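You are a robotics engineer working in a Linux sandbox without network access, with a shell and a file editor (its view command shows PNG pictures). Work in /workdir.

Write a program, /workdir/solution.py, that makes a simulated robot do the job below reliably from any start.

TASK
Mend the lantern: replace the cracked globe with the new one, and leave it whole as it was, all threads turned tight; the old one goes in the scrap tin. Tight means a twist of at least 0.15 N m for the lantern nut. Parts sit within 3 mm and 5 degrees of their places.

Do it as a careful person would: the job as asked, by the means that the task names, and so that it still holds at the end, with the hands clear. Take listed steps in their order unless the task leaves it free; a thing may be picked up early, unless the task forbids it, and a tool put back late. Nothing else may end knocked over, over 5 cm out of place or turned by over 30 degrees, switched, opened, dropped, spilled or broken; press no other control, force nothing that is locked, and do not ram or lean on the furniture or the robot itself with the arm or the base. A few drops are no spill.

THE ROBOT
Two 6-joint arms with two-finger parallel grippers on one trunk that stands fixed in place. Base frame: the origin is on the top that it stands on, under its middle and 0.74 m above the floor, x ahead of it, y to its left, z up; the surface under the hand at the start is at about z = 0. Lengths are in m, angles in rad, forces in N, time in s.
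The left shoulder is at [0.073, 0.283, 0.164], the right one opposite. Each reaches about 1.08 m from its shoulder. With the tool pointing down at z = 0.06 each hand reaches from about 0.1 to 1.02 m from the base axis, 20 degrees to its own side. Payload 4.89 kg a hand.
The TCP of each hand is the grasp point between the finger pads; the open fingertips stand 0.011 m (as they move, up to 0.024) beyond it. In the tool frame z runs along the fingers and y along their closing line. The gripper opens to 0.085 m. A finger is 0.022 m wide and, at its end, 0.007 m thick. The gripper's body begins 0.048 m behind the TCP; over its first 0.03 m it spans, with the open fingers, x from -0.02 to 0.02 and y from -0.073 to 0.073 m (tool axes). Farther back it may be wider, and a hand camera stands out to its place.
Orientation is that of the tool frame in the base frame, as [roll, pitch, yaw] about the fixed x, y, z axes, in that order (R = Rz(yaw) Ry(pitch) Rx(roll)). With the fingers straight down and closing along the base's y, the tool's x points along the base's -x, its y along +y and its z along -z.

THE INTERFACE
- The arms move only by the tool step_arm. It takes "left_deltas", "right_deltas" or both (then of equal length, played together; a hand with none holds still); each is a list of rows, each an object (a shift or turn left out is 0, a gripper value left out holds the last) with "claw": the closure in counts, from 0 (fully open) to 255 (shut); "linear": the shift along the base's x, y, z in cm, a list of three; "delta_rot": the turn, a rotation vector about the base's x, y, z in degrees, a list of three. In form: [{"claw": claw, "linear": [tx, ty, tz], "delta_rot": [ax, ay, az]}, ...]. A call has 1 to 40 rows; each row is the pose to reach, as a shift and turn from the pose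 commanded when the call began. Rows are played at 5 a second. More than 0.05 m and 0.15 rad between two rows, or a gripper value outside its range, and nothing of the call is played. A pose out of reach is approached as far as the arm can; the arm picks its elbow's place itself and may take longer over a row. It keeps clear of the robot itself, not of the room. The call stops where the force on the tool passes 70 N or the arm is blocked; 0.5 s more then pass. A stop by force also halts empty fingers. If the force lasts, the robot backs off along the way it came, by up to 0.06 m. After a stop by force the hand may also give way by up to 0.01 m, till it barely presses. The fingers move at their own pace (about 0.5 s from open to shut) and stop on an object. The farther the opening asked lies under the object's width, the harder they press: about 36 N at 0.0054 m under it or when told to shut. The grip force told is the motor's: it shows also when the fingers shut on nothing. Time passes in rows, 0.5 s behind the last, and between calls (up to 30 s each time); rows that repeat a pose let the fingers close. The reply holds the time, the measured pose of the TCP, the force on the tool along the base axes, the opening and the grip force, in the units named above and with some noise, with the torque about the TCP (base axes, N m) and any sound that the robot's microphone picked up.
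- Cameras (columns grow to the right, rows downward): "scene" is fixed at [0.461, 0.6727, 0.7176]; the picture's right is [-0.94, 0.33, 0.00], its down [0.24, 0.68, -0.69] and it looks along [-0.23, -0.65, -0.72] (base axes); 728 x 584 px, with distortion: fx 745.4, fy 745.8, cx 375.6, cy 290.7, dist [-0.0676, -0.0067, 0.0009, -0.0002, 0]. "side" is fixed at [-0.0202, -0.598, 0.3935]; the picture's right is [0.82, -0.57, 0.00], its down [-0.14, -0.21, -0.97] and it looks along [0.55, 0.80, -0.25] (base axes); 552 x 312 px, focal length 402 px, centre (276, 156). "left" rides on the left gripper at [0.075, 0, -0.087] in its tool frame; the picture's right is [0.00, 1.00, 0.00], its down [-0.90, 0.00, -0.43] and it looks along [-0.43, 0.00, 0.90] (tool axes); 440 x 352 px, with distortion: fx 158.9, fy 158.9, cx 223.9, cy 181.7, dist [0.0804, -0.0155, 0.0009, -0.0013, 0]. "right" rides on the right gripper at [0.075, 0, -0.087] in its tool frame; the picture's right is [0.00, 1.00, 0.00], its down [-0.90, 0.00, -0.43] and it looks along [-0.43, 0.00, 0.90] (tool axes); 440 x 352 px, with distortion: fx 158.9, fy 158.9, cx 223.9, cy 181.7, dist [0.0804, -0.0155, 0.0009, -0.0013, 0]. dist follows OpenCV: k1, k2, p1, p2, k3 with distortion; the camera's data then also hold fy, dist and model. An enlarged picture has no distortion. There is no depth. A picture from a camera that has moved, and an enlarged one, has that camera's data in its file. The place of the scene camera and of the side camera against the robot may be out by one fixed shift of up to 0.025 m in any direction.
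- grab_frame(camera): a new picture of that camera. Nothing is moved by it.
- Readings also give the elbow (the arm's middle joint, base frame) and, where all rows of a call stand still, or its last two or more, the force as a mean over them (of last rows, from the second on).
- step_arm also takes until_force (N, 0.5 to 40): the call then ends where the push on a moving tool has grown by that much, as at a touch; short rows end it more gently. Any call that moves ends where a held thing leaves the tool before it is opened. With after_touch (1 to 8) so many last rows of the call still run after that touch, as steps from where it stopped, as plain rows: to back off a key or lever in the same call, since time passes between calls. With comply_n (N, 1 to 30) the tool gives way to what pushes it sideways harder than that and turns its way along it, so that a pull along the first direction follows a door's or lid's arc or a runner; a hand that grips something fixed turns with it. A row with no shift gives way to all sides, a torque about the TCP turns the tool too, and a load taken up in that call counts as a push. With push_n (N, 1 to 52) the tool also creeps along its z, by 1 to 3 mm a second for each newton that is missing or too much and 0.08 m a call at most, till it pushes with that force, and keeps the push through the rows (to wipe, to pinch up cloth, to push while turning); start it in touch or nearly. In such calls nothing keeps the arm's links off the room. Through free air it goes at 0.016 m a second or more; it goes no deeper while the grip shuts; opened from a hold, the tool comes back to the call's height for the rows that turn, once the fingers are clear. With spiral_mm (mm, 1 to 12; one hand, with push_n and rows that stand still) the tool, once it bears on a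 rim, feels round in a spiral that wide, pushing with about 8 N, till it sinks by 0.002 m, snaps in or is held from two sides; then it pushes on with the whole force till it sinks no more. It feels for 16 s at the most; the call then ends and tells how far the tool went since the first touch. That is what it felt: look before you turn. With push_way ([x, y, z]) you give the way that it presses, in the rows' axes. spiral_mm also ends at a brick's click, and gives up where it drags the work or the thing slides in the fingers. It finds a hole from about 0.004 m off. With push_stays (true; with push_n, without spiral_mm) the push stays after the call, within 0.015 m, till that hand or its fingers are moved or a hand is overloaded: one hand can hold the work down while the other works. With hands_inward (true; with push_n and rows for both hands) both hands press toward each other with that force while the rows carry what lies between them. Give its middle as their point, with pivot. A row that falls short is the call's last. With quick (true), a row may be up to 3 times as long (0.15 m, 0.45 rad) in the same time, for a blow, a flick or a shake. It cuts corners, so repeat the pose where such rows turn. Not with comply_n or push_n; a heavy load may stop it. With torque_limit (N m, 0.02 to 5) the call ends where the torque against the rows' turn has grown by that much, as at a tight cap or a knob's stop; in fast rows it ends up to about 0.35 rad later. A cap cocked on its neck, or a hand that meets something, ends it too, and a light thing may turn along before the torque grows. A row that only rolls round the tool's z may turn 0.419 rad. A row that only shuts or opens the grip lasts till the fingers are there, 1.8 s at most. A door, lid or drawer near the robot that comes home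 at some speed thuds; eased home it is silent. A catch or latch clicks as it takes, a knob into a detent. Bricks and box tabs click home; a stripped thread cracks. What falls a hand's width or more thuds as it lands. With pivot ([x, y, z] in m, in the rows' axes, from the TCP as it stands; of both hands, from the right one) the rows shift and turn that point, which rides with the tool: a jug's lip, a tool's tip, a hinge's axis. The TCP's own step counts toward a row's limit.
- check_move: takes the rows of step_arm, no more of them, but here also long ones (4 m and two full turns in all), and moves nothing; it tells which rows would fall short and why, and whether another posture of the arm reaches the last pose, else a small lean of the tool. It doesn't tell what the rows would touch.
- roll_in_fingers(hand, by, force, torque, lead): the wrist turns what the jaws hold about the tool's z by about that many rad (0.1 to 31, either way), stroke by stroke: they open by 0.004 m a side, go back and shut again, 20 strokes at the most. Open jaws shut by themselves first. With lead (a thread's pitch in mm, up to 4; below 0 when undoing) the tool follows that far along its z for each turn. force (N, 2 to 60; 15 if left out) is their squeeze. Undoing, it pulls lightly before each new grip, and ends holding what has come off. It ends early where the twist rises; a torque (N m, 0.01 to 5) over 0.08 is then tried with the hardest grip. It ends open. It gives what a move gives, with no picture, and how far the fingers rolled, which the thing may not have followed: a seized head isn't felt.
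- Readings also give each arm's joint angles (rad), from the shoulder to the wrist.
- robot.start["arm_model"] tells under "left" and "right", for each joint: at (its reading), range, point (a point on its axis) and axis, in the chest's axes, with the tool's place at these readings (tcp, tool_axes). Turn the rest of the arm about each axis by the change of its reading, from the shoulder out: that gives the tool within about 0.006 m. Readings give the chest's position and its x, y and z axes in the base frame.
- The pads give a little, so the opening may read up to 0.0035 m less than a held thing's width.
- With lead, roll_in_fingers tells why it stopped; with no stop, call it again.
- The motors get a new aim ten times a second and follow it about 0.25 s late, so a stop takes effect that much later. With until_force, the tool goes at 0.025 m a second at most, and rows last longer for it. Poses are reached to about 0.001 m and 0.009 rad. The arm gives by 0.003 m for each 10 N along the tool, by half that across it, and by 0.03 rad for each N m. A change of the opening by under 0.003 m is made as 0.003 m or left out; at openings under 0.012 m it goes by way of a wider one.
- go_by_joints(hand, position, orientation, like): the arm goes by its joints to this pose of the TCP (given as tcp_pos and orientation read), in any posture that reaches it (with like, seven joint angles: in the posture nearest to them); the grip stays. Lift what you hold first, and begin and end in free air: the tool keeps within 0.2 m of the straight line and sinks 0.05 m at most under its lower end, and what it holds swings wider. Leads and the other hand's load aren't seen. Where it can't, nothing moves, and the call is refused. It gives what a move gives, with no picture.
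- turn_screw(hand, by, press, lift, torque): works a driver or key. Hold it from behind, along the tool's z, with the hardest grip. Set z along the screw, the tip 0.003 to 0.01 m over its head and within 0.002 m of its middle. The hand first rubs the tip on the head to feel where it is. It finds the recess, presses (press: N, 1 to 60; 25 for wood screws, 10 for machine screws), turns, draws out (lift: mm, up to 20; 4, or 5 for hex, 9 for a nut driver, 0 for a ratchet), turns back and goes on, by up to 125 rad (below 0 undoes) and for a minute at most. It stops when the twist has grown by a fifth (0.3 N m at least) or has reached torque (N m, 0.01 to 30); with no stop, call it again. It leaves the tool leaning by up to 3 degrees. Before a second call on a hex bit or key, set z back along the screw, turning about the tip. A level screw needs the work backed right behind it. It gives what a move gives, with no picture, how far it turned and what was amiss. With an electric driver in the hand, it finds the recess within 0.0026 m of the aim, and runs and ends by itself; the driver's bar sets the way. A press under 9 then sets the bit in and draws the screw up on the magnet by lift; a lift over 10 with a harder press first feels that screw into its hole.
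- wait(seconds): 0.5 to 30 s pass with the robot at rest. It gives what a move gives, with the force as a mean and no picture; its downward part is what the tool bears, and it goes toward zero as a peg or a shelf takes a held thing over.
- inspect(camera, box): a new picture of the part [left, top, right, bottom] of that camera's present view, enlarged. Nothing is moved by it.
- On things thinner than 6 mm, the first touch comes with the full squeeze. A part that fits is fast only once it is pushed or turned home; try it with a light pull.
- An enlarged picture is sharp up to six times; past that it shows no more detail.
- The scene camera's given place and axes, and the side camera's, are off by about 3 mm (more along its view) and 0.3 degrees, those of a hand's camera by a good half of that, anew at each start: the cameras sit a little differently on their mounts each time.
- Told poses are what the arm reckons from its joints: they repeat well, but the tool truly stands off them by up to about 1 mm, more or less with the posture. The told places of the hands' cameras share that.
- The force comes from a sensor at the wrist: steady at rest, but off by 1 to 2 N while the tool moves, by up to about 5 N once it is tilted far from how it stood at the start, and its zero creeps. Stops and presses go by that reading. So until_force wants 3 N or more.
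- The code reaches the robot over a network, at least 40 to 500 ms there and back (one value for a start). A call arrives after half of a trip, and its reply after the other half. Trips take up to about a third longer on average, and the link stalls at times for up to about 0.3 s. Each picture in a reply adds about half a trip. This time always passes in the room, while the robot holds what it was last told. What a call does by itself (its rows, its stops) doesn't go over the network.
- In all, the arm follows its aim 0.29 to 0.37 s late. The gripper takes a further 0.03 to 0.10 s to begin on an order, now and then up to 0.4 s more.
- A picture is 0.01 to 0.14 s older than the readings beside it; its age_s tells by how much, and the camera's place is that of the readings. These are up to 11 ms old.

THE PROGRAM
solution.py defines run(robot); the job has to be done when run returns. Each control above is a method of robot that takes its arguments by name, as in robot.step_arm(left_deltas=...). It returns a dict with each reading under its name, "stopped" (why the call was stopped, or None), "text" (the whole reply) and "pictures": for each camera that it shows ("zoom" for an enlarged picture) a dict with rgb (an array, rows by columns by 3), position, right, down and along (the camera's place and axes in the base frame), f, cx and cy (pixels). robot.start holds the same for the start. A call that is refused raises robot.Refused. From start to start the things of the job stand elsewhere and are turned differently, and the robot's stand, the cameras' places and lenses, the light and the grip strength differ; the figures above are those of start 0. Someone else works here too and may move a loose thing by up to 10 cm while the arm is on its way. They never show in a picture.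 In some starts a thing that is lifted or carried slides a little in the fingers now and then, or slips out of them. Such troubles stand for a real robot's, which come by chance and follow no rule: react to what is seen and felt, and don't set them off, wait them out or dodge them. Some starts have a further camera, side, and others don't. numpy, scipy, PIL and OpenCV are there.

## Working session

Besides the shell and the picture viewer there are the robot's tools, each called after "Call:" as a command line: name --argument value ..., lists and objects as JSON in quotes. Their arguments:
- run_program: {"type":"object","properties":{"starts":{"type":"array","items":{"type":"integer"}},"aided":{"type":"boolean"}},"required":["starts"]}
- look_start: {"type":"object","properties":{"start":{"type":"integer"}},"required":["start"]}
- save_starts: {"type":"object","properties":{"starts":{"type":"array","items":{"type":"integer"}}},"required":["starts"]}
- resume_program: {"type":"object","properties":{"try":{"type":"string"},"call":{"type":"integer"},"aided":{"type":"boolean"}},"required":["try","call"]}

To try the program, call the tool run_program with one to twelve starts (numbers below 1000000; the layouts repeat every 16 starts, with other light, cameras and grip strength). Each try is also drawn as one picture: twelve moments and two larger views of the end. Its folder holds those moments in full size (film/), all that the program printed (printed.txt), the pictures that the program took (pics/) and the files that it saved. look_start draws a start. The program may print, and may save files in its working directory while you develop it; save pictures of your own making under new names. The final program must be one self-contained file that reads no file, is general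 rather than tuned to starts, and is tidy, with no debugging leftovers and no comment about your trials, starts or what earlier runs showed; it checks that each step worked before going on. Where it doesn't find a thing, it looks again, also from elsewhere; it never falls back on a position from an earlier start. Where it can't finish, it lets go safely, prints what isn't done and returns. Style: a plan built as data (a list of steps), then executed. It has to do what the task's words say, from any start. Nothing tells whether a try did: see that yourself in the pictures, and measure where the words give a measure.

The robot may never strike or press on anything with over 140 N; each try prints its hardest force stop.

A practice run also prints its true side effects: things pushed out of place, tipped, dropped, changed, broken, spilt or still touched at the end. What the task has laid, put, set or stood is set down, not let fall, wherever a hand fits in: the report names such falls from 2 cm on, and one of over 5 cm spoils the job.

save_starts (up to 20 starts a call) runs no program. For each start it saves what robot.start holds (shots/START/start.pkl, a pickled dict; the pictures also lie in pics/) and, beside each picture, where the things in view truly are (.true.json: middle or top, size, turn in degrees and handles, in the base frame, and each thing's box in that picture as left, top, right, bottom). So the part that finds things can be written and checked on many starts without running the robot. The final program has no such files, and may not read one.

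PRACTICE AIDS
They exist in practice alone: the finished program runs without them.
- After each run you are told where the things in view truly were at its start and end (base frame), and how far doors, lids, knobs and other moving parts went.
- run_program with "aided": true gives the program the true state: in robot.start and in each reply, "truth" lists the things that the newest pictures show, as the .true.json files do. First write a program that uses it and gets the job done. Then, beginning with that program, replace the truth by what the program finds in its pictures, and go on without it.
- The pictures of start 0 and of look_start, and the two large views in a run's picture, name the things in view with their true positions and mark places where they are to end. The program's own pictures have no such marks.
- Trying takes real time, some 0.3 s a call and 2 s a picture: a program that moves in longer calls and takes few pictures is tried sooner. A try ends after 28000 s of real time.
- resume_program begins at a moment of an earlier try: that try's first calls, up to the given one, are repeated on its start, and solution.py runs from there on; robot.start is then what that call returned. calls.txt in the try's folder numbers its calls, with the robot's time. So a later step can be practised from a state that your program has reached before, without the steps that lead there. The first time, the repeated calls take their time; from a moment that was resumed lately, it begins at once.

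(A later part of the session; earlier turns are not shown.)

View /workdir/pics/m.png

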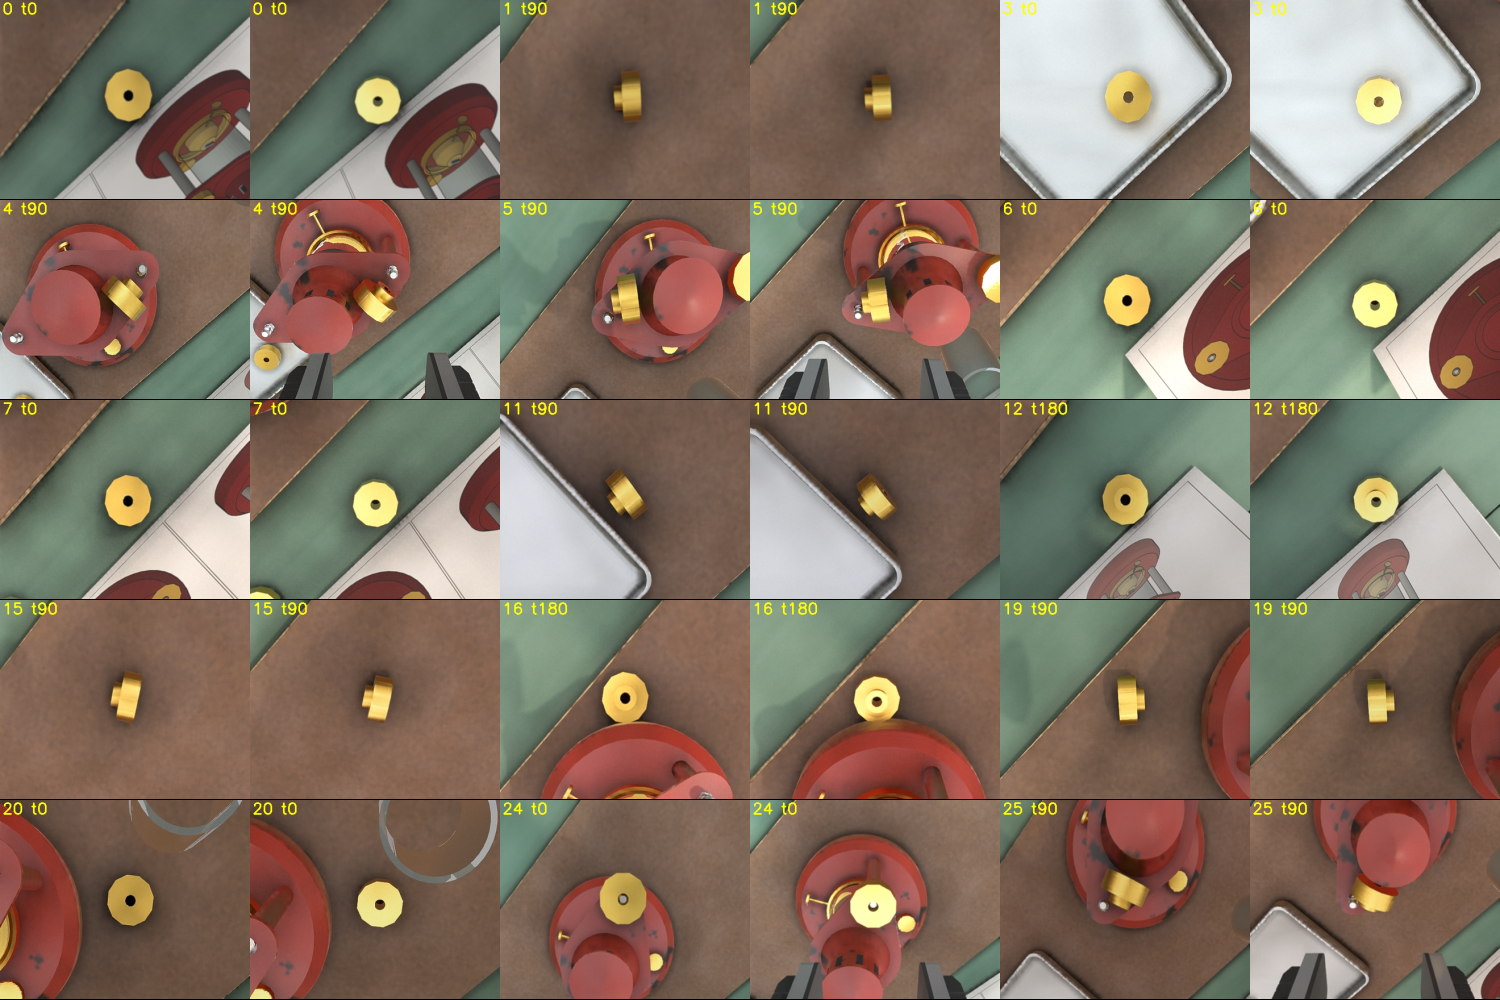

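View /workdir/pics/m2.png

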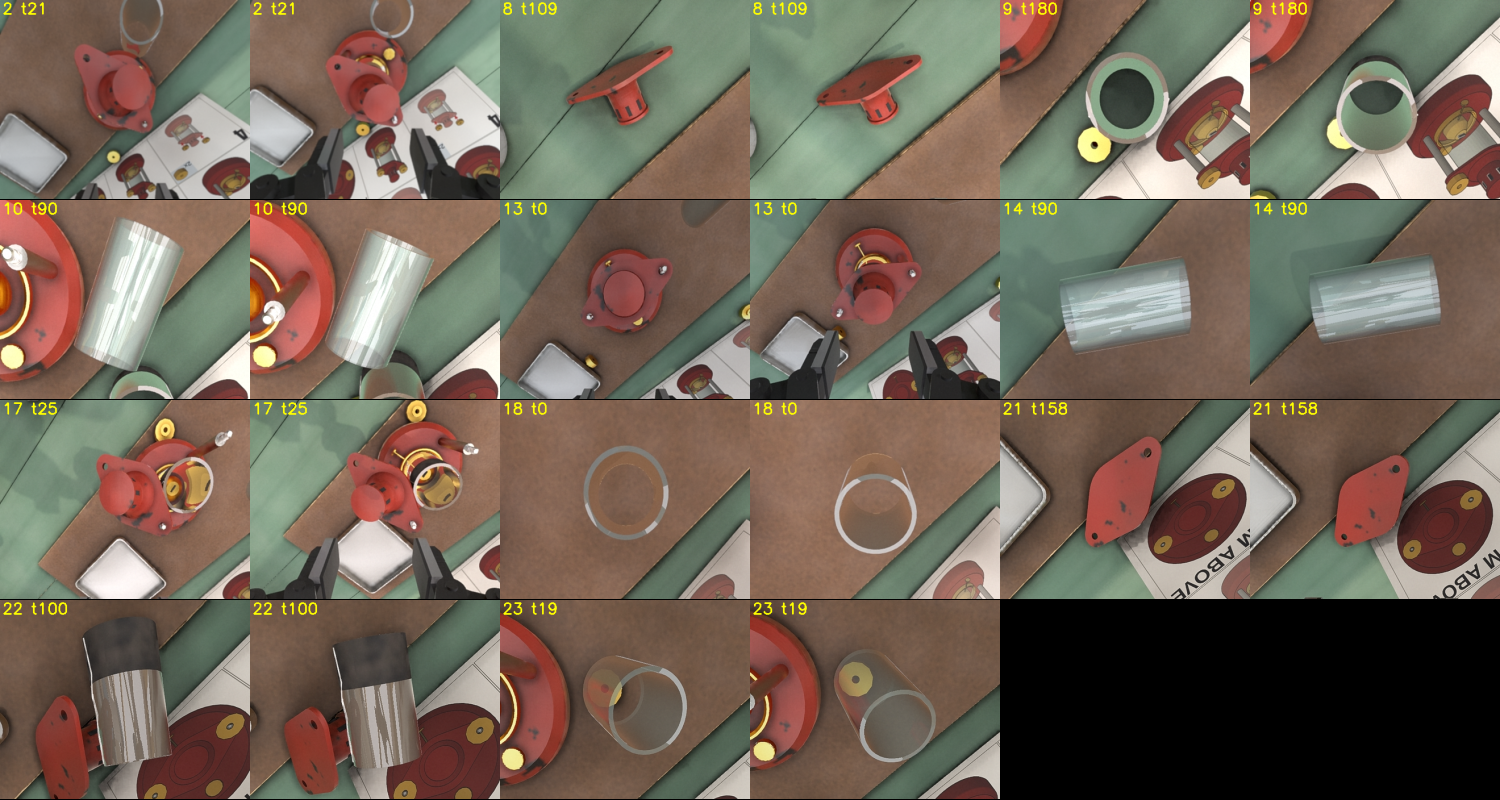

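```bash
cd /workdir && ls && wc -l src/*.py && cat build.sh && cat src/a_head.py src/b_vision.py
```

```text
__pycache__
build.sh
dev.py
final.py
lg.sh
mk_resume.py
mont.py
pics
runs
shots
solution.py
src
src_v1
src_v2
start0
t_cal2.py
t_dim.py
t_find.py
t_grip.py
t_hand.py
t_lib.py
t_log.py
t_rec.py
t_stuck.py
t_x.py
t_y.py
truth.py
vis0.py
x_drop.py
x_insert.py
x_reach.py
x_stuck.py
zp.py
   37 src/a_head.py
  225 src/b_vision.py
  160 src/c_shapes.py
  129 src/d_hand.py
  562 src/e_job.py
   41 src/f_plan.py
   40 src/x_resume.py
   72 src/z_dev.py
 1266 total
#!/bin/sh
cd /workdir
cat src/a_head.py src/b_vision.py src/c_shapes.py src/d_hand.py src/e_job.py src/f_plan.py > final.py
if [ "$1" = final ]; then cp final.py solution.py; else cat final.py src/z_dev.py $1 > solution.py; fi
python3 -c "import solution" && rm -f log.txt; wc -l solution.py
"""Mends the lantern with one hand and the camera on it.

The nuts and the hood come off and wait on the work board, the cracked globe goes into the scrap tin, the new
one onto the tank, and the hood and the nuts go back. PLAN, at the end, lists the steps. Lengths are in metres,
angles in degrees, forces in newtons and twists in newton metres.
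"""
from dataclasses import dataclass, replace
from typing import Callable

import cv2
import numpy as np
from scipy.optimize import least_squares
from scipy.spatial.transform import Rotation

BOARD_TOP = 0.012
TIN_FLOOR = 0.016
TIN_RIM = 0.037
ROD_SPAN = 0.048        # from the lantern's axis to each rod
ROD_TIP = 0.160
NUT_TIGHT = 0.163       # height of a nut's top when it is screwed home ...
NUT_LOOSE = 0.1695      # ... and when it rests on the start of the thread
HOOD_SEAT = 0.1476      # height of the top of the hood's plate
GLOBE_SEAT = 0.142      # height of the globe's upper rim
TWISTS = (0.24, 0.22, 0.2, 0.18)    # for the nuts, in case the fingers slip; 0.15 counts as tight
CARRY_HEIGHT = 0.255    # with the hand here, all that it carries clears the lantern
LOOKOUT_HEIGHT = 0.28
SURVEY_HEIGHT = 0.38
WORK_AREA = ((0.36, 0.1), (0.36, 0.28), (0.36, -0.1), (0.28, 0.18), (0.44, 0.0))
FAINT_EDGE = 3.0        # in grey levels for each pixel
GLARE = 215
TRIES = 6


class Setback(Exception):
    """Something went otherwise than planned; the step may be tried again."""


# ---------------------------------------------------------------- geometry

UP = np.array([0.0, 0.0, 1.0])


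def spin(yaw):
    """The turn by yaw degrees about the vertical."""
    return Rotation.from_euler("z", yaw, degrees=True)


def heading(vector):
    return float(np.degrees(np.arctan2(vector[1], vector[0])))


def wrap(angle, period=360.0):
    return (angle + period / 2) % period - period / 2


def at_height(point, z):
    return np.array([point[0], point[1], z])


def flat_distance(a, b):
    return float(np.hypot(a[0] - b[0], a[1] - b[1]))


@dataclass
class Pose:
    """A frame: where its origin is and how it is turned."""
    position: np.ndarray
    rotation: Rotation

    def apply(self, points):
        return self.rotation.apply(points) + self.position

    def __mul__(self, other):
        return Pose(self.apply(other.position), self.rotation * other.rotation)

    def inverse(self):
        return Pose(-self.rotation.inv().apply(self.position), self.rotation.inv())

    def raised(self, height):
        return Pose(self.position + height * UP, self.rotation)

    def at(self, height):
        return Pose(at_height(self.position, height), self.rotation)

    @property
    def yaw(self):
        return heading(self.rotation.apply([1.0, 0.0, 0.0]))

    @property
    def tilt(self):
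        return float(np.degrees(np.arccos(np.clip(self.rotation.apply(UP)[2], -1, 1))))


def upright(position, yaw=0.0):
    return Pose(np.array(position, float), spin(yaw))


def circle(radius, z, count, x=0.0, first=0.0, last=360.0):
    """Points along a level circle or arc, as rows of point and tangent."""
    angle = np.radians(first + (last - first) * (np.arange(count) + 0.5) / count)
    cos, sin = np.cos(angle), np.sin(angle)
    return np.column_stack([x + radius * cos, radius * sin, np.full(count, z), -sin, cos, np.zeros(count)])


def line(start, end, count):
    """Points along a straight edge, as rows of point and tangent."""
    start, end = np.array(start, float), np.array(end, float)
    along = (np.arange(count)[:, None] + 0.5) / count
    tangent = (end - start) / np.linalg.norm(end - start)
    return np.hstack([start + along * (end - start), np.tile(tangent, (count, 1))])


def flanks(radius, low, high, eye, count):
    """The two edges that a thin upright cylinder shows to the eye."""
    feet = [spin(heading(eye) + aside).apply([radius, 0.0, 0.0]) for aside in (-90, 90)]
    return np.vstack([line(foot + low * UP, foot + high * UP, count) for foot in feet])


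def moved(edges, pose):
    return np.hstack([pose.apply(edges[:, :3]), pose.rotation.apply(edges[:, 3:])])


def in_batches(positions):
    return np.array_split(positions, len(positions) // 2000 + 1)


# ---------------------------------------------------------------- seeing

class View:
    """An undistorted picture and the place of the camera that took it."""

    def __init__(self, picture, mount_error):
        self.picture = picture
        self.f, self.centre = picture["f"], np.array([picture["cx"], picture["cy"]])
        self.colour = cv2.GaussianBlur(picture["rgb"].astype(np.float32), (0, 0), 0.9)
        gx = cv2.Sobel(self.colour, -1, 1, 0, scale=0.125)
        gy = cv2.Sobel(self.colour, -1, 0, 1, scale=0.125)
        xx, xy, yy = (gx * gx).sum(2), (gx * gy).sum(2), (gy * gy).sum(2)
        self.direction = np.dstack([xx - yy, 2 * xy]) / (xx + yy + FAINT_EDGE ** 2)[..., None]
        self.remount(mount_error)

    def remount(self, mount_error):
        """Corrects the told place of the camera by a shift and a turn in the camera's own axes."""
        told = np.column_stack([self.picture[axis] for axis in ("right", "down", "along")])
        self.mount_error = mount_error
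        self.position = self.picture["position"] + told @ mount_error[:3]
        self.axes = told @ Rotation.from_rotvec(mount_error[3:]).as_matrix()

    def shrunk(self, factor):
        """The same view with pixels that many times as large."""
        if factor <= 1.2:
            return self
        rgb = cv2.resize(self.picture["rgb"], None, fx=1 / factor, fy=1 / factor, interpolation=cv2.INTER_AREA)
        cx, cy = (self.centre + 0.5) / factor - 0.5
        return View({**self.picture, "rgb": rgb, "f": self.f / factor, "cx": cx, "cy": cy}, self.mount_error)

    def project(self, points):
        local = (points - self.position) @ self.axes
        return self.centre + self.f * local[..., :2] / np.maximum(local[..., 2:], 1e-3)

    def ray(self, pixels):
        flat = (np.asarray(pixels, float) - self.centre) / self.f
        return np.concatenate([flat, np.ones_like(flat[..., :1])], -1) @ self.axes.T

    def on_level(self, pixels, z):
        ray = self.ray(pixels)
        return self.position + ray * (z - self.position[2]) / np.minimum(ray[..., 2:], -1e-3)

    def pixel_size(self, point):
        return float((point - self.position) @ self.axes[:, 2] / self.f)

    def shows(self, pixels):
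        height, width = self.colour.shape[:2]
        return (pixels[..., 0] > 1) & (pixels[..., 0] < width - 2) & (pixels[..., 1] > 1) & (pixels[..., 1] < height - 2)

    @staticmethod
    def sample(image, pixels, border=cv2.BORDER_CONSTANT):
        return cv2.remap(image, np.clip(pixels, -9, 9999).astype(np.float32), None, cv2.INTER_LINEAR, borderMode=border)

    def tinted(self, patch, tint, positions):
        """The share of the patch's points that show the tint, for each position."""
        return np.concatenate([tint(*np.moveaxis(self.sample(self.colour, self.project(batch[:, None] + patch)), -1, 0))
                               for batch in in_batches(positions)]).mean(1)

    def outline(self, points, tangents):
        """The pixels of edge points, and the picture's unit vectors across the edge there."""
        pixels = self.project(points)
        along = self.project(points + 1e-4 * tangents) - pixels
        along /= np.linalg.norm(along, axis=-1, keepdims=True) + 1e-9
        return pixels, np.stack([along[..., 1], -along[..., 0]], -1)

    def parallel(self, pixels, across):
        """1 where the picture has a clear edge square to across, -1 where it has one along it, 0 where it has none."""
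        seen, x, y = self.sample(self.direction, pixels), across[..., 0], across[..., 1]
        return seen[..., 0] * (x * x - y * y) + seen[..., 1] * 2 * x * y

    def agreement(self, edges, rotation, positions):
        """How well the picture's edges run along the given ones, from -1 to 1, for each position."""
        points, tangents = rotation.apply(edges[:, :3]), rotation.apply(edges[:, 3:])
        return np.concatenate([self.parallel(*self.outline(batch[:, None] + points, tangents)).mean(1)
                               for batch in in_batches(positions)])

    def edge_offsets(self, pixels, across, reach):
        """For each pixel, how far across the nearest clear edge lies, and how much to trust it."""
        steps = np.arange(-reach - 1, reach + 1.01, 0.5)
        profile = self.sample(self.colour, pixels[:, None] + steps[:, None] * across[:, None], cv2.BORDER_REPLICATE)
        slope, steps = np.linalg.norm(profile[:, 2:] - profile[:, :-2], axis=2), steps[1:-1]
        before, here, after = slope[:, :-2], slope[:, 1:-1], slope[:, 2:]
        merit = np.sqrt(here) * np.exp(-0.5 * (steps[1:-1] / reach) ** 2) * (here >= before) * (here > after)
        row, peak = np.arange(len(pixels)), merit.argmax(1)
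        before, here, after = before[row, peak], here[row, peak], after[row, peak]
        offsets = steps[1:-1][peak] + 0.25 * (after - before) / np.maximum(2 * here - before - after, 1e-6)
        found = (merit[row, peak] > 0) & self.shows(pixels)
        return np.where(found, offsets, 0.0), found * here ** 2 / (here ** 2 + FAINT_EDGE ** 2)


def fit_edges(view, edges, guess, freedom, prior, axes=Rotation.identity()):
    """Moves a shape from a guess till its edges lie on the picture's; returns its pose and the share that fits.

    freedom holds how far it may be from the prior pose: three shifts (m) and three turns (degrees) in the axes.
    """
    scale = np.array(freedom, float) * [1, 1, 1, np.pi / 180, np.pi / 180, np.pi / 180] + 1e-9

    def posed(change):
        turn = Rotation.from_rotvec(axes.apply(change[3:] * scale[3:]))
        return Pose(prior.position + axes.apply(change[:3] * scale[:3]), turn * prior.rotation)

    away = np.concatenate([axes.inv().apply(guess.position - prior.position),
                           axes.inv().apply((guess.rotation * prior.rotation.inv()).as_rotvec())])
    change = np.where(np.array(freedom) > 0, away / scale, 0.0)
    slack = max(0.6, 0.0002 / view.pixel_size(guess.position))
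    for reach in (4.0, 3.0, 3.0, 2.0, 2.0, 2.0, 2.0):
        pose = posed(change)
        pixels, across = view.outline(pose.apply(edges[:, :3]), pose.rotation.apply(edges[:, 3:]))
        offsets, trust = view.edge_offsets(pixels, across, reach + round(slack - 0.6))
        slopes = np.column_stack([((view.project(posed(change + 0.01 * unit).apply(edges[:, :3])) - pixels) * across).sum(1)
                                  for unit in np.eye(6)]) / 0.01
        step = np.zeros(6)
        for _ in range(4):
            weight = trust / (1 + ((offsets - slopes @ step) / (slack * reach / 2)) ** 2) ** 2 / slack ** 2
            step = np.linalg.solve(slopes.T @ (weight[:, None] * slopes) + np.eye(6),
                                   slopes.T @ (weight * offsets) - change)
        change = change + step
    close = np.exp(-0.5 * ((offsets - slopes @ step) / (1.5 * slack)) ** 2)
    parallel = np.maximum(view.parallel(pixels[None] + offsets[:, None] * across, across)[0], 0)
    return posed(change), float((close * parallel * (trust > 0)).mean())


def level_grid(centre, radius, step):
    ticks = np.arange(-radius, radius + step / 2, step)
    x, y = np.meshgrid(ticks, ticks)
    inside = np.hypot(x, y) <= radius + step / 2
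    return centre + np.column_stack([x[inside], y[inside], np.zeros(inside.sum())])


def best_apart(positions, scores, count, apart):
    """Indices of the highest scores whose positions lie apart from each other."""
    scores, chosen = scores.copy(), []
    while len(chosen) < count and scores.max() > 0:
        chosen.append(int(scores.argmax()))
        scores[np.linalg.norm(positions - positions[chosen[-1]], axis=1) < apart] = 0
    return chosen
```

```bash
cd /workdir && cat src/c_shapes.py
```

```text
# ---------------------------------------------------------------- the parts

def is_brass(red, green, blue):
    yellow = (green - blue > 0.25 * green) & (green > 0.6 * red) & (red > 0.85 * green) & (red > 120)
    return yellow | (np.minimum(red, green) > GLARE)


def is_red(red, green, blue):
    return (red > 1.35 * green) & (red - green > 2.5 * (green - blue))


def is_pale(red, green, blue):
    return (np.minimum(red, blue) > 0.72 * green) & (green > 0.8 * np.maximum(red, blue)) & (green > 100)


def is_anything(red, green, blue):
    return red + green + blue > 0


def nut_edges(eye):
    corners = circle(0.01455, 0.0, 12)[:, :3]
    return np.vstack([line(corners[k - 1], corners[k], 5) for k in range(12)] + [circle(0.0033, 0.0, 20)])


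def hood_edges(eye):
    bend = np.degrees(np.arccos((0.033 - 0.012) / ROD_SPAN))
    normal = spin(bend).apply([1.0, 0.0, 0.0])
    sides = [line(0.033 * normal * mirror, ([ROD_SPAN, 0, 0] + 0.012 * normal) * mirror, 10)
             for mirror in ([1, 1, 1], [1, -1, 1])]
    half = np.vstack(sides + [circle(0.012, 0.0, 10, ROD_SPAN, -bend, bend), circle(0.0036, 0.0, 12, ROD_SPAN)])
    return np.vstack([half, moved(half, upright([0, 0, 0], 180)), circle(0.019, 0.0425, 40)])


def globe_edges(eye):
    return np.vstack([circle(0.0267, 0.0, 48), circle(0.02365, 0.0, 48)])


def rod_edges(eye):
    away = heading(-eye)
    return np.vstack([circle(0.0021, 0.0, 16), circle(0.003, -0.0014, 8, 0.0, away - 70, away + 70),
                      flanks(0.003, -0.011, -0.002, eye, 8)])


def tin_edges(eye):
    side = np.vstack([edge for bend in (0.012, 0.009) for edge in (
        line([0.057 + bend, -0.057, 0], [0.057 + bend, 0.057, 0], 10),
        moved(circle(bend, 0.0, 6, 0.0, 0, 90), upright([0.057, 0.057, 0])))])
    return np.vstack([moved(side, upright([0, 0, 0], yaw)) for yaw in (0, 90, 180, 270)])


def tank_edges(eye):
    rods = [circle(0.0055, 0.1436, 14, x) for x in (-ROD_SPAN, ROD_SPAN)]
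    return np.vstack(rods + [circle(0.032, 0.062, 36), circle(0.0298, 0.062, 36), circle(0.009, 0.076, 20)])


@dataclass(frozen=True)
class Shape:
    """How a thing looks and what room it takes, in its own frame."""
    edges: Callable      # its edges as seen from a point
    patch: np.ndarray    # points on it ...
    tint: Callable       # ... and the test for their colour
    period: float        # the turn after which it looks the same, 0 if it is round
    size: float          # half its width
    grain: float         # the pixel size that is enough to find it
    likeness: float      # the least share of its edges that has to fit
    depth: float = 0.0   # from its origin down to its foot
    bulk: tuple = ()     # upright cylinders that enclose it: x, y, radius, top


NUT = Shape(nut_edges, circle(0.009, 0.0, 8), is_brass, period=30, size=0.0145, grain=0.001, likeness=0.5,
            depth=0.016, bulk=((0, 0, 0.015, 0),))
HOOD = Shape(hood_edges, circle(0.012, 0.045, 8), is_red, period=180, size=0.06, grain=0.0012, likeness=0.4,
             depth=0.004, bulk=((0, 0, 0.033, 0.049), (-0.04, 0, 0.02, 0), (0.04, 0, 0.02, 0)))
GLOBE = Shape(globe_edges, circle(0.025, 0.0, 8), is_anything, period=0, size=0.027, grain=0.0008, likeness=0.52,
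              depth=0.09, bulk=((0, 0, 0.027, 0),))
TIN = Shape(tin_edges, circle(0.055, -0.021, 12), is_pale, period=90, size=0.07, grain=0.0015, likeness=0.35,
            depth=0.025, bulk=((0, 0, 0.07, 0), *((x, y, 0.035, 0) for x in (-0.04, 0.04) for y in (-0.04, 0.04))))
TANK = Shape(tank_edges, circle(0.045, 0.052, 12), is_red, period=180, size=0.066, grain=0.0012, likeness=0.4,
             depth=-BOARD_TOP, bulk=((0, 0, 0.066, 0.062), (0, 0, 0.035, 0.196),
                                     (-ROD_SPAN, 0, 0.016, 0.17), (ROD_SPAN, 0, 0.016, 0.17)))
ROD = Shape(rod_edges, circle(0.0, 0.0, 1), is_anything, period=0, size=0.003, grain=0.0002, likeness=0.45)

NEARBY = 0.012
ACROSS = (0.003, 0.003, 0, 0, 0)
ANY_HEIGHT = (0.003, 0.003, 0.004, 0, 0)
IN_FINGERS = (0.004, 0.002, 0.004, 1, 5)


def refine(view, shape, guess, freedom=ACROSS, **options):
    """Fits a shape near a guess, first coarsely; one that isn't round may also turn about its own axis."""
    edges = shape.edges(guess.inverse().apply(view.position))
    freedom = (*freedom, 5 if shape.period else 0)
    coarse = view.shrunk(shape.grain / view.pixel_size(guess.position))
    pose, _ = fit_edges(coarse, edges, guess, freedom, guess, **options)
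    return fit_edges(view, edges, pose, freedom, guess, **options)


def spread(shape, turn):
    """The turns about its own axis, up to turn either way, that are worth trying for a shape."""
    step = np.degrees(1.8 * shape.grain / shape.size)
    each_way = round(min(turn, shape.period / 2) / step)
    return [spin(k * step) for k in range(-each_way, each_way + 1)]


def matches(view, shape, positions, rotations, freedom=ACROSS, **options):
    """Fits a shape at the likeliest of the positions and rotations; returns (pose, likeness), the best first."""
    middle = Pose(positions.mean(0), rotations[len(rotations) // 2])
    coarse = view.shrunk(shape.grain / view.pixel_size(middle.position))
    edges = shape.edges(middle.inverse().apply(view.position))[::2]
    scores = np.array([coarse.agreement(edges, rotation, positions) for rotation in rotations])
    found = [refine(view, shape, Pose(positions[best], rotations[scores[:, best].argmax()]), freedom, **options)
             for best in best_apart(positions, scores.max(0), 5, 3.5 * shape.grain)]
    return sorted(found, key=lambda sighting: -sighting[1])


def sightings(view, shape, guess, radius, turn=180.0, allowed=None):
    """Where a shape may be, level with a guess and within radius and turn of it. A wide search goes by colour first."""
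    coarse = view.shrunk(shape.grain / view.pixel_size(guess.position))
    positions = level_grid(guess.position, radius, 1.2 * coarse.pixel_size(guess.position))
    tests = [lambda points: coarse.shows(coarse.project(points))]
    if allowed:
        tests.append(allowed)
    if radius > NEARBY:
        tests.append(lambda points: coarse.tinted(shape.patch[:, :3], shape.tint, points) > 0.55)
    for test in tests:
        positions = positions[test(positions)]
        if not len(positions):
            return []
    return matches(view, shape, positions, [about * guess.rotation for about in spread(shape, turn)])


class Board:
    """The rectangle of the work board, found as the colour that lies round the lantern."""

    def __init__(self, views, lantern):
        ring = at_height(lantern, BOARD_TOP) + circle(0.08, 0.0, 60)[:, :3]
        wood = np.median(views[0].sample(views[0].colour, views[0].project(ring)[None])[0], axis=0)
        points = []
        for view in views:
            hue = view.colour / (view.colour.sum(2, keepdims=True) + 1)
            alike = (np.abs(hue - wood / wood.sum()).sum(2) < 0.07) & (view.colour.sum(2) > 0.5 * wood.sum())
            alike = cv2.morphologyEx(alike.astype(np.uint8), cv2.MORPH_OPEN, np.ones((5, 5), np.uint8))
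            _, labels, stats, _ = cv2.connectedComponentsWithStats(alike)
            large = np.flatnonzero(stats[:, cv2.CC_STAT_AREA] > 0.02 * alike.size)
            points.append(view.on_level(np.argwhere(np.isin(labels, large) & (alike > 0))[:, ::-1], BOARD_TOP))
        points = np.vstack(points)[:, :2]
        if not len(points):
            raise Setback("the work board isn't in sight")
        middle, sides, yaw = cv2.minAreaRect(points.astype(np.float32))
        self.pose = upright(at_height(middle, BOARD_TOP), wrap(yaw, 90))
        self.half = np.array(sides if abs(wrap(yaw, 180)) < 45 else sides[::-1]) / 2

    def inside_by(self, points):
        return (self.half - np.abs(self.pose.inverse().apply(points)[..., :2])).min(-1)

    def behind_by(self, points):
        """How far points lie behind the far edge, where the leaflet stands."""
        return self.pose.inverse().apply(points)[..., 0] - self.half[0]
```

```bash
cd /workdir && cat src/d_hand.py src/f_plan.py src/z_dev.py
```

```text
# ---------------------------------------------------------------- the hand

FINGERS_DOWN = Rotation.from_euler("y", 180, degrees=True)
FULL_OPENING = 0.085
LIGHT_TOUCH = 4.0
FIRM_TOUCH = 6.0


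def claw(opening):
    return int(round(255 * (1 - opening / FULL_OPENING)))


def hand_bulk(opening):
    """Upright cylinders that enclose the hand, in its frame: x, y, radius, bottom."""
    fingers = [(0, side * (opening / 2 + out), radius, bottom)
               for side in (-1, 1) for out, radius, bottom in ((0.004, 0.012, -0.024), (0.015, 0.02, 0.01))]
    return fingers + [(0, 0, 0.05, 0.045), (-0.082, 0, 0.032, 0.068), (0.045, 0, 0.035, 0.09)]


def camera_pose(picture):
    return Pose(np.array(picture["position"]),
                Rotation.from_matrix(np.column_stack([picture[axis] for axis in ("right", "down", "along")])))


class Hand:
    """One arm with its gripper and camera. Its pose is upright when the fingers point down and close along y."""

    def __init__(self, robot, side):
        self.robot, self.side, self.reading = robot, side, robot.start
        self.reading_error, self.looks = np.zeros(3), []
        self.pose = self.aim = self.measured_pose()
        self.poses_averaged = 1
        self.lens = robot.start["pictures"][side]
        self.camera = self.pose.inverse() * camera_pose(self.lens)
        self.mount_error = np.zeros(6)

    def read(self, name):
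        return self.reading[f"{self.side}_{name}"]

    def measured_pose(self):
        return Pose(self.read("tcp_pos") - self.reading_error,
                    Rotation.from_euler("xyz", self.read("orientation")) * FINGERS_DOWN)

    def way_to(self, goal):
        """The shift in cm and the turn in degrees that lead from the commanded pose to another."""
        return 100 * (goal.position - self.aim.position), (goal.rotation * self.aim.rotation.inv()).as_rotvec(degrees=True)

    def play(self, rows, **options):
        """Plays rows; tells whether a force or torque limit among the options ended them.

        Rows count from the commanded pose, which isn't told, and the measured one scatters round it. So the
        commanded pose is followed through the rows and averaged with what is measured.
        """
        self.reading = self.robot.step_arm(**{f"{self.side}_deltas": rows}, **options)
        self.pose, stopped = self.measured_pose(), self.reading["stopped"]
        shift, turn = (np.array(rows[-1].get(key, np.zeros(3))) for key in ("linear", "delta_rot"))
        self.aim = Pose(self.aim.position + shift / 100, Rotation.from_rotvec(turn, degrees=True) * self.aim.rotation)
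        shift, turn = self.way_to(self.pose)
        astray = stopped or np.linalg.norm(shift) > 0.2 or np.linalg.norm(turn) > 1.5
        self.poses_averaged = 1 if astray else min(self.poses_averaged + 1, 6)
        self.aim = Pose(self.aim.position + shift / 100 / self.poses_averaged,
                        Rotation.from_rotvec(turn / self.poses_averaged, degrees=True) * self.aim.rotation)
        if stopped and (not options or "left the tool" in stopped):
            raise Setback(stopped.split(";")[0])
        return bool(stopped)

    def move(self, goal, pace=0.03, **options):
        shift, turn = self.way_to(goal)
        count = int(min(38, max(np.linalg.norm(shift) / (100 * pace), np.linalg.norm(turn) / 7))) + 1
        shares = [*np.arange(1, count + 1) / count, 1.0]
        return self.play([{"linear": list(share * shift), "delta_rot": list(share * turn)} for share in shares], **options)

    def feel(self, goal, pace=0.005):
        """Moves gently; tells whether it touched something on the way."""
        return self.move(goal, pace, until_force=LIGHT_TOUCH)

    def wiggle(self, radius):
        """Goes once round a small level circle while pressing down."""
        round_trip = circle(100 * radius, 0.0, 10)[:, :3]
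        self.play([{"linear": list(point)} for point in round_trip] + [{}] * 2, push_n=FIRM_TOUCH)

    def rise(self, height=CARRY_HEIGHT):
        if self.aim.position[2] < height - 0.002:
            self.move(self.aim.at(height), pace=0.015)

    def travel(self, goal):
        """Goes over everything to a pose in free air."""
        if flat_distance(self.pose.position, goal.position) > 0.03 or np.linalg.norm(self.way_to(goal)[1]) > 20:
            self.rise()
            self.move(goal.at(max(CARRY_HEIGHT, goal.position[2])))
        shift, turn = self.way_to(goal)
        if np.linalg.norm(shift) > 0.1 or np.linalg.norm(turn) > 1:
            self.move(goal, pace=0.02)

    def reaches(self, goal):
        ways = map(self.way_to, (goal.at(CARRY_HEIGHT), goal.raised(-0.02)))
        rows = [{"linear": list(shift), "delta_rot": list(turn)} for shift, turn in ways]
        return "hand would fall short" not in self.robot.check_move(**{f"{self.side}_deltas": rows})["text"]

    def grip(self, opening):
        self.play([{"claw": claw(opening)}] * 2)

    def holds(self, width):
        return self.read("gripper_force") > 6 and abs(self.read("grip_width") - width) < 0.005

    def look(self, point, half):
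        """An enlarged view of what lies within half of a point."""
        x, y, z = (self.pose * self.camera).inverse().apply(point)
        aside = np.array([x, y]) / max(z, 0.02)
        size = np.array(self.lens["rgb"].shape[1::-1])
        bulge = 1 + self.lens.get("dist", [0])[0] * min(aside @ aside, 2)
        middle = np.clip([self.lens["cx"], self.lens["cy"]] + self.lens["f"] * aside * bulge, 20, size - 20)
        reach = max(30, half * self.lens["f"] / max(z, 0.02)) * size / size[1]
        box = [*np.maximum(middle - reach, 0), *np.minimum(middle + reach, size)]
        picture = self.robot.inspect(camera=self.side, box=[int(edge) for edge in box])["pictures"]["zoom"]
        self.pose = camera_pose(picture) * self.camera.inverse()
        self.looks.append((self.pose.rotation, picture["position"] - self.read("tcp_pos")))
        return View(picture, self.mount_error)

    def align(self):
        """Makes the told places of the tool and of the camera agree, from the looks taken at several turns."""
        terms = np.vstack([np.hstack([rotation.as_matrix(), -np.eye(3)]) for rotation, _ in self.looks])
        gaps = np.concatenate([apart - rotation.apply(self.camera.position) for rotation, apart in self.looks])
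        change = np.linalg.solve(terms.T @ terms + 0.05 * np.eye(6), terms.T @ gaps)
        self.camera, self.reading_error = Pose(self.camera.position + change[:3], self.camera.rotation), change[3:]
        self.pose = self.aim = self.measured_pose()
        self.poses_averaged = 1


# ---------------------------------------------------------------- the plan

@dataclass(frozen=True)
class Step:
    what: str
    action: Callable
    parts: tuple = ()


PLAN = [
    Step("find the things", Job.survey),
    Step("calibrate the hand's camera", Job.calibrate),
    Step("unscrew the first nut", Job.unscrew, ("first nut",)),
    Step("put the first nut aside", Job.put_aside, ("first nut",)),
    Step("unscrew the second nut", Job.unscrew, ("second nut",)),
    Step("put the second nut aside", Job.put_aside, ("second nut",)),
    Step("put the hood aside", Job.put_aside, ("hood",)),
    Step("put the cracked globe in the tin", Job.discard, ("cracked globe",)),
    Step("seat the new globe", Job.fit, ("new globe",)),
    Step("put the hood back", Job.fit, ("hood",)),
    Step("set the first nut on its rod", Job.fit, ("first nut",)),
    Step("screw the first nut down", Job.screw_down, ("first nut",)),
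    Step("set the second nut on its rod", Job.fit, ("second nut",)),
    Step("screw the second nut down", Job.screw_down, ("second nut",)),
    Step("tighten the first nut", Job.tighten, ("first nut",)),
    Step("tighten the second nut", Job.tighten, ("second nut",)),
    Step("see that the cracked globe is still in the tin", Job.discard, ("cracked globe",)),
    Step("take the hand away", Job.withdraw),
]


def run(robot):
    job = Job(robot)
    for number, step in enumerate(PLAN):
        if not job.carry_out(step):
            job.carry_out(Step("let go", Job.let_go))
            print("Not done: " + "; ".join(step.what for step in PLAN[number:]) + ".")
            return
    print("The lantern is mended.")


# ================================================================ development wrapper (not part of the final file)
import pickle, sys, time, builtins, traceback
np.set_printoptions(precision=4, suppress=True, linewidth=200)
_log = open("log.txt", "w", buffering=1)
_state = {"truth": {}, "calls": 0, "job": None, "t": 0}
def _say(*a): builtins.print(f"[{_state['calls']:4d} {_state['t']:6.1f}]", *a, file=_log)
def print(*a):
    _say("PRINT", *a); builtins.print(f"[{_state['calls']}]", *a)
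def _f(x):
    if isinstance(x, Pose): return f"({x.position} y{x.yaw:.1f} t{x.tilt:.1f})"
    if isinstance(x, Thing): return x.name
    if isinstance(x, (float, np.floating)): return f"{x:.4f}"
    if isinstance(x, (View,)) or callable(x): return "."
    if isinstance(x, tuple): return "(" + ",".join(map(_f, x)) + ")"
    return str(x)
class _Robot:
    def __init__(s, r): s.r = r; s.start = r.start; s.Refused = r.Refused
    def __getattr__(s, name):
        def call(**kw):
            out = getattr(s.r, name)(**kw); _state["calls"] += 1; _state["t"] = out.get("t", _state["t"])
            if name == "step_arm" and "left_deltas" in kw:
                opt = {k: v for k, v in kw.items() if "deltas" not in k}
                extra = [x for x in out["text"].split("\n") if not x.startswith(("left", "right", "chest", "t:", "stopped"))]
                _say("   arm", len(kw["left_deltas"]), opt or "", out["left_tcp_pos"], "yaw %.1f" % Pose(0, Rotation.from_euler("xyz", out["left_orientation"]) * FINGERS_DOWN).yaw,
                     "F", out["left_wrist_force"], "Mz", out["left_moment"][2], "w", out["left_grip_width"], "g", out["left_gripper_force"], (out["stopped"] or "")[:90], extra or "")
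            if name == "check_move": _say("   check", out["text"][:150])
            if name == "inspect":
                _state["pics"] = _state.get("pics", 0) + 1; _say("   picture", _state["pics"], kw["box"])
            for t in out.get("truth") or []:
                if "centre" in t and "yaw" in t and "tilt" in t and "foot_top_z" in t and t["name"] not in ("lantern leaflet",):
                    key = (t["name"], tuple(t["centre"]), t["yaw"], t["tilt"])
                    if key not in _state["truth"]: _state["truth"][key] = 1; _say("      TRUE", t["name"], t["centre"], "yaw", t["yaw"], "tilt", t["tilt"], t["foot_top_z"])
            return out
        return call
def _trace(cls, name, after=None):
    fn = getattr(cls, name)
    def w(self, *a, **k):
        out = fn(self, *a, **k); _say(" ", name, *map(_f, a), "->", _f(out), after(self, *a) if after else ""); return out
    setattr(cls, name, w)
_trace(Job, "spot", lambda s, t, *a: _f(t.pose) + " " + str(_state.pop("q", "")))
_trace(Job, "check_grip", lambda s: _f(s.in_hand))
_trace(Job, "close_on", lambda s, p: _f(s.in_hand))
_trace(Job, "measure", lambda s, p: _f(p.pose))
_look = Hand.look
def _look2(self, *a):
    v = _look(self, *a); _say("    aim", _f(self.aim), "cam-aim", np.round((self.pose.position - self.aim.position) * 1000, 1), "read-aim", np.round((self.measured_pose().position - self.aim.position) * 1000, 1), self.poses_averaged); return v

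for _n in ("parking_pose", "roomy_pose", "search", "stands_at", "set_down", "find_again", "twist"): _trace(Job, _n)
_sightings = sightings
def sightings(*a, **k):
    out = _sightings(*a, **k); _state["q"] = [round(q, 2) for _, q in out[:3]]; return out
_carry = Job.carry_out
def _carry_out(self, step):
    _say("STEP", step.what, "cpu %.0f" % time.process_time())
    pickle.dump(dict(calls=_state["calls"], mount=self.hand.mount_error, camera=(self.hand.camera.position, self.hand.camera.rotation), reading_error=self.hand.reading_error, board=self.board and (self.board.pose.position, self.board.pose.yaw, self.board.half),
                     things={t.name: (t.place, t.pose and (t.pose.position, t.pose.rotation), t.seat and t.seat.position) for t in (self.lantern, self.tin, *self.parts.values())},
                     held=self.held and (self.held.name, self.in_hand.position, self.in_hand.rotation)), open(f"state_{PLAN.index(step) if step in PLAN else 99:02d}.pkl", "wb"))
    ok = _carry(self, step)
    if step.action.__name__ == "survey" and self.board: _say("  board", _f(self.board.pose), self.board.half, "globe", _f(self.parts["new globe"].pose), "tin", _f(self.tin.pose))
    if step.action.__name__ == "calibrate": _say("  mount", self.hand.mount_error * 1000, self.hand.camera.position * 1000, self.hand.reading_error * 1000, _f(self.lantern.pose))
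    return ok
Job.carry_out = _carry_out
_least = least_squares
def least_squares(*a, **k):
    out = _least(*a, **k); _say("  residuals", np.round(out.fun, 1)); return out
_run = run
def run(robot):
    try: _run(_Robot(robot))
    except Exception: _say(traceback.format_exc()); raise
    builtins.print("sim time", _state["t"], "calls", _state["calls"], "pictures", _state.get("pics"), "cpu %.0f" % time.process_time())
```

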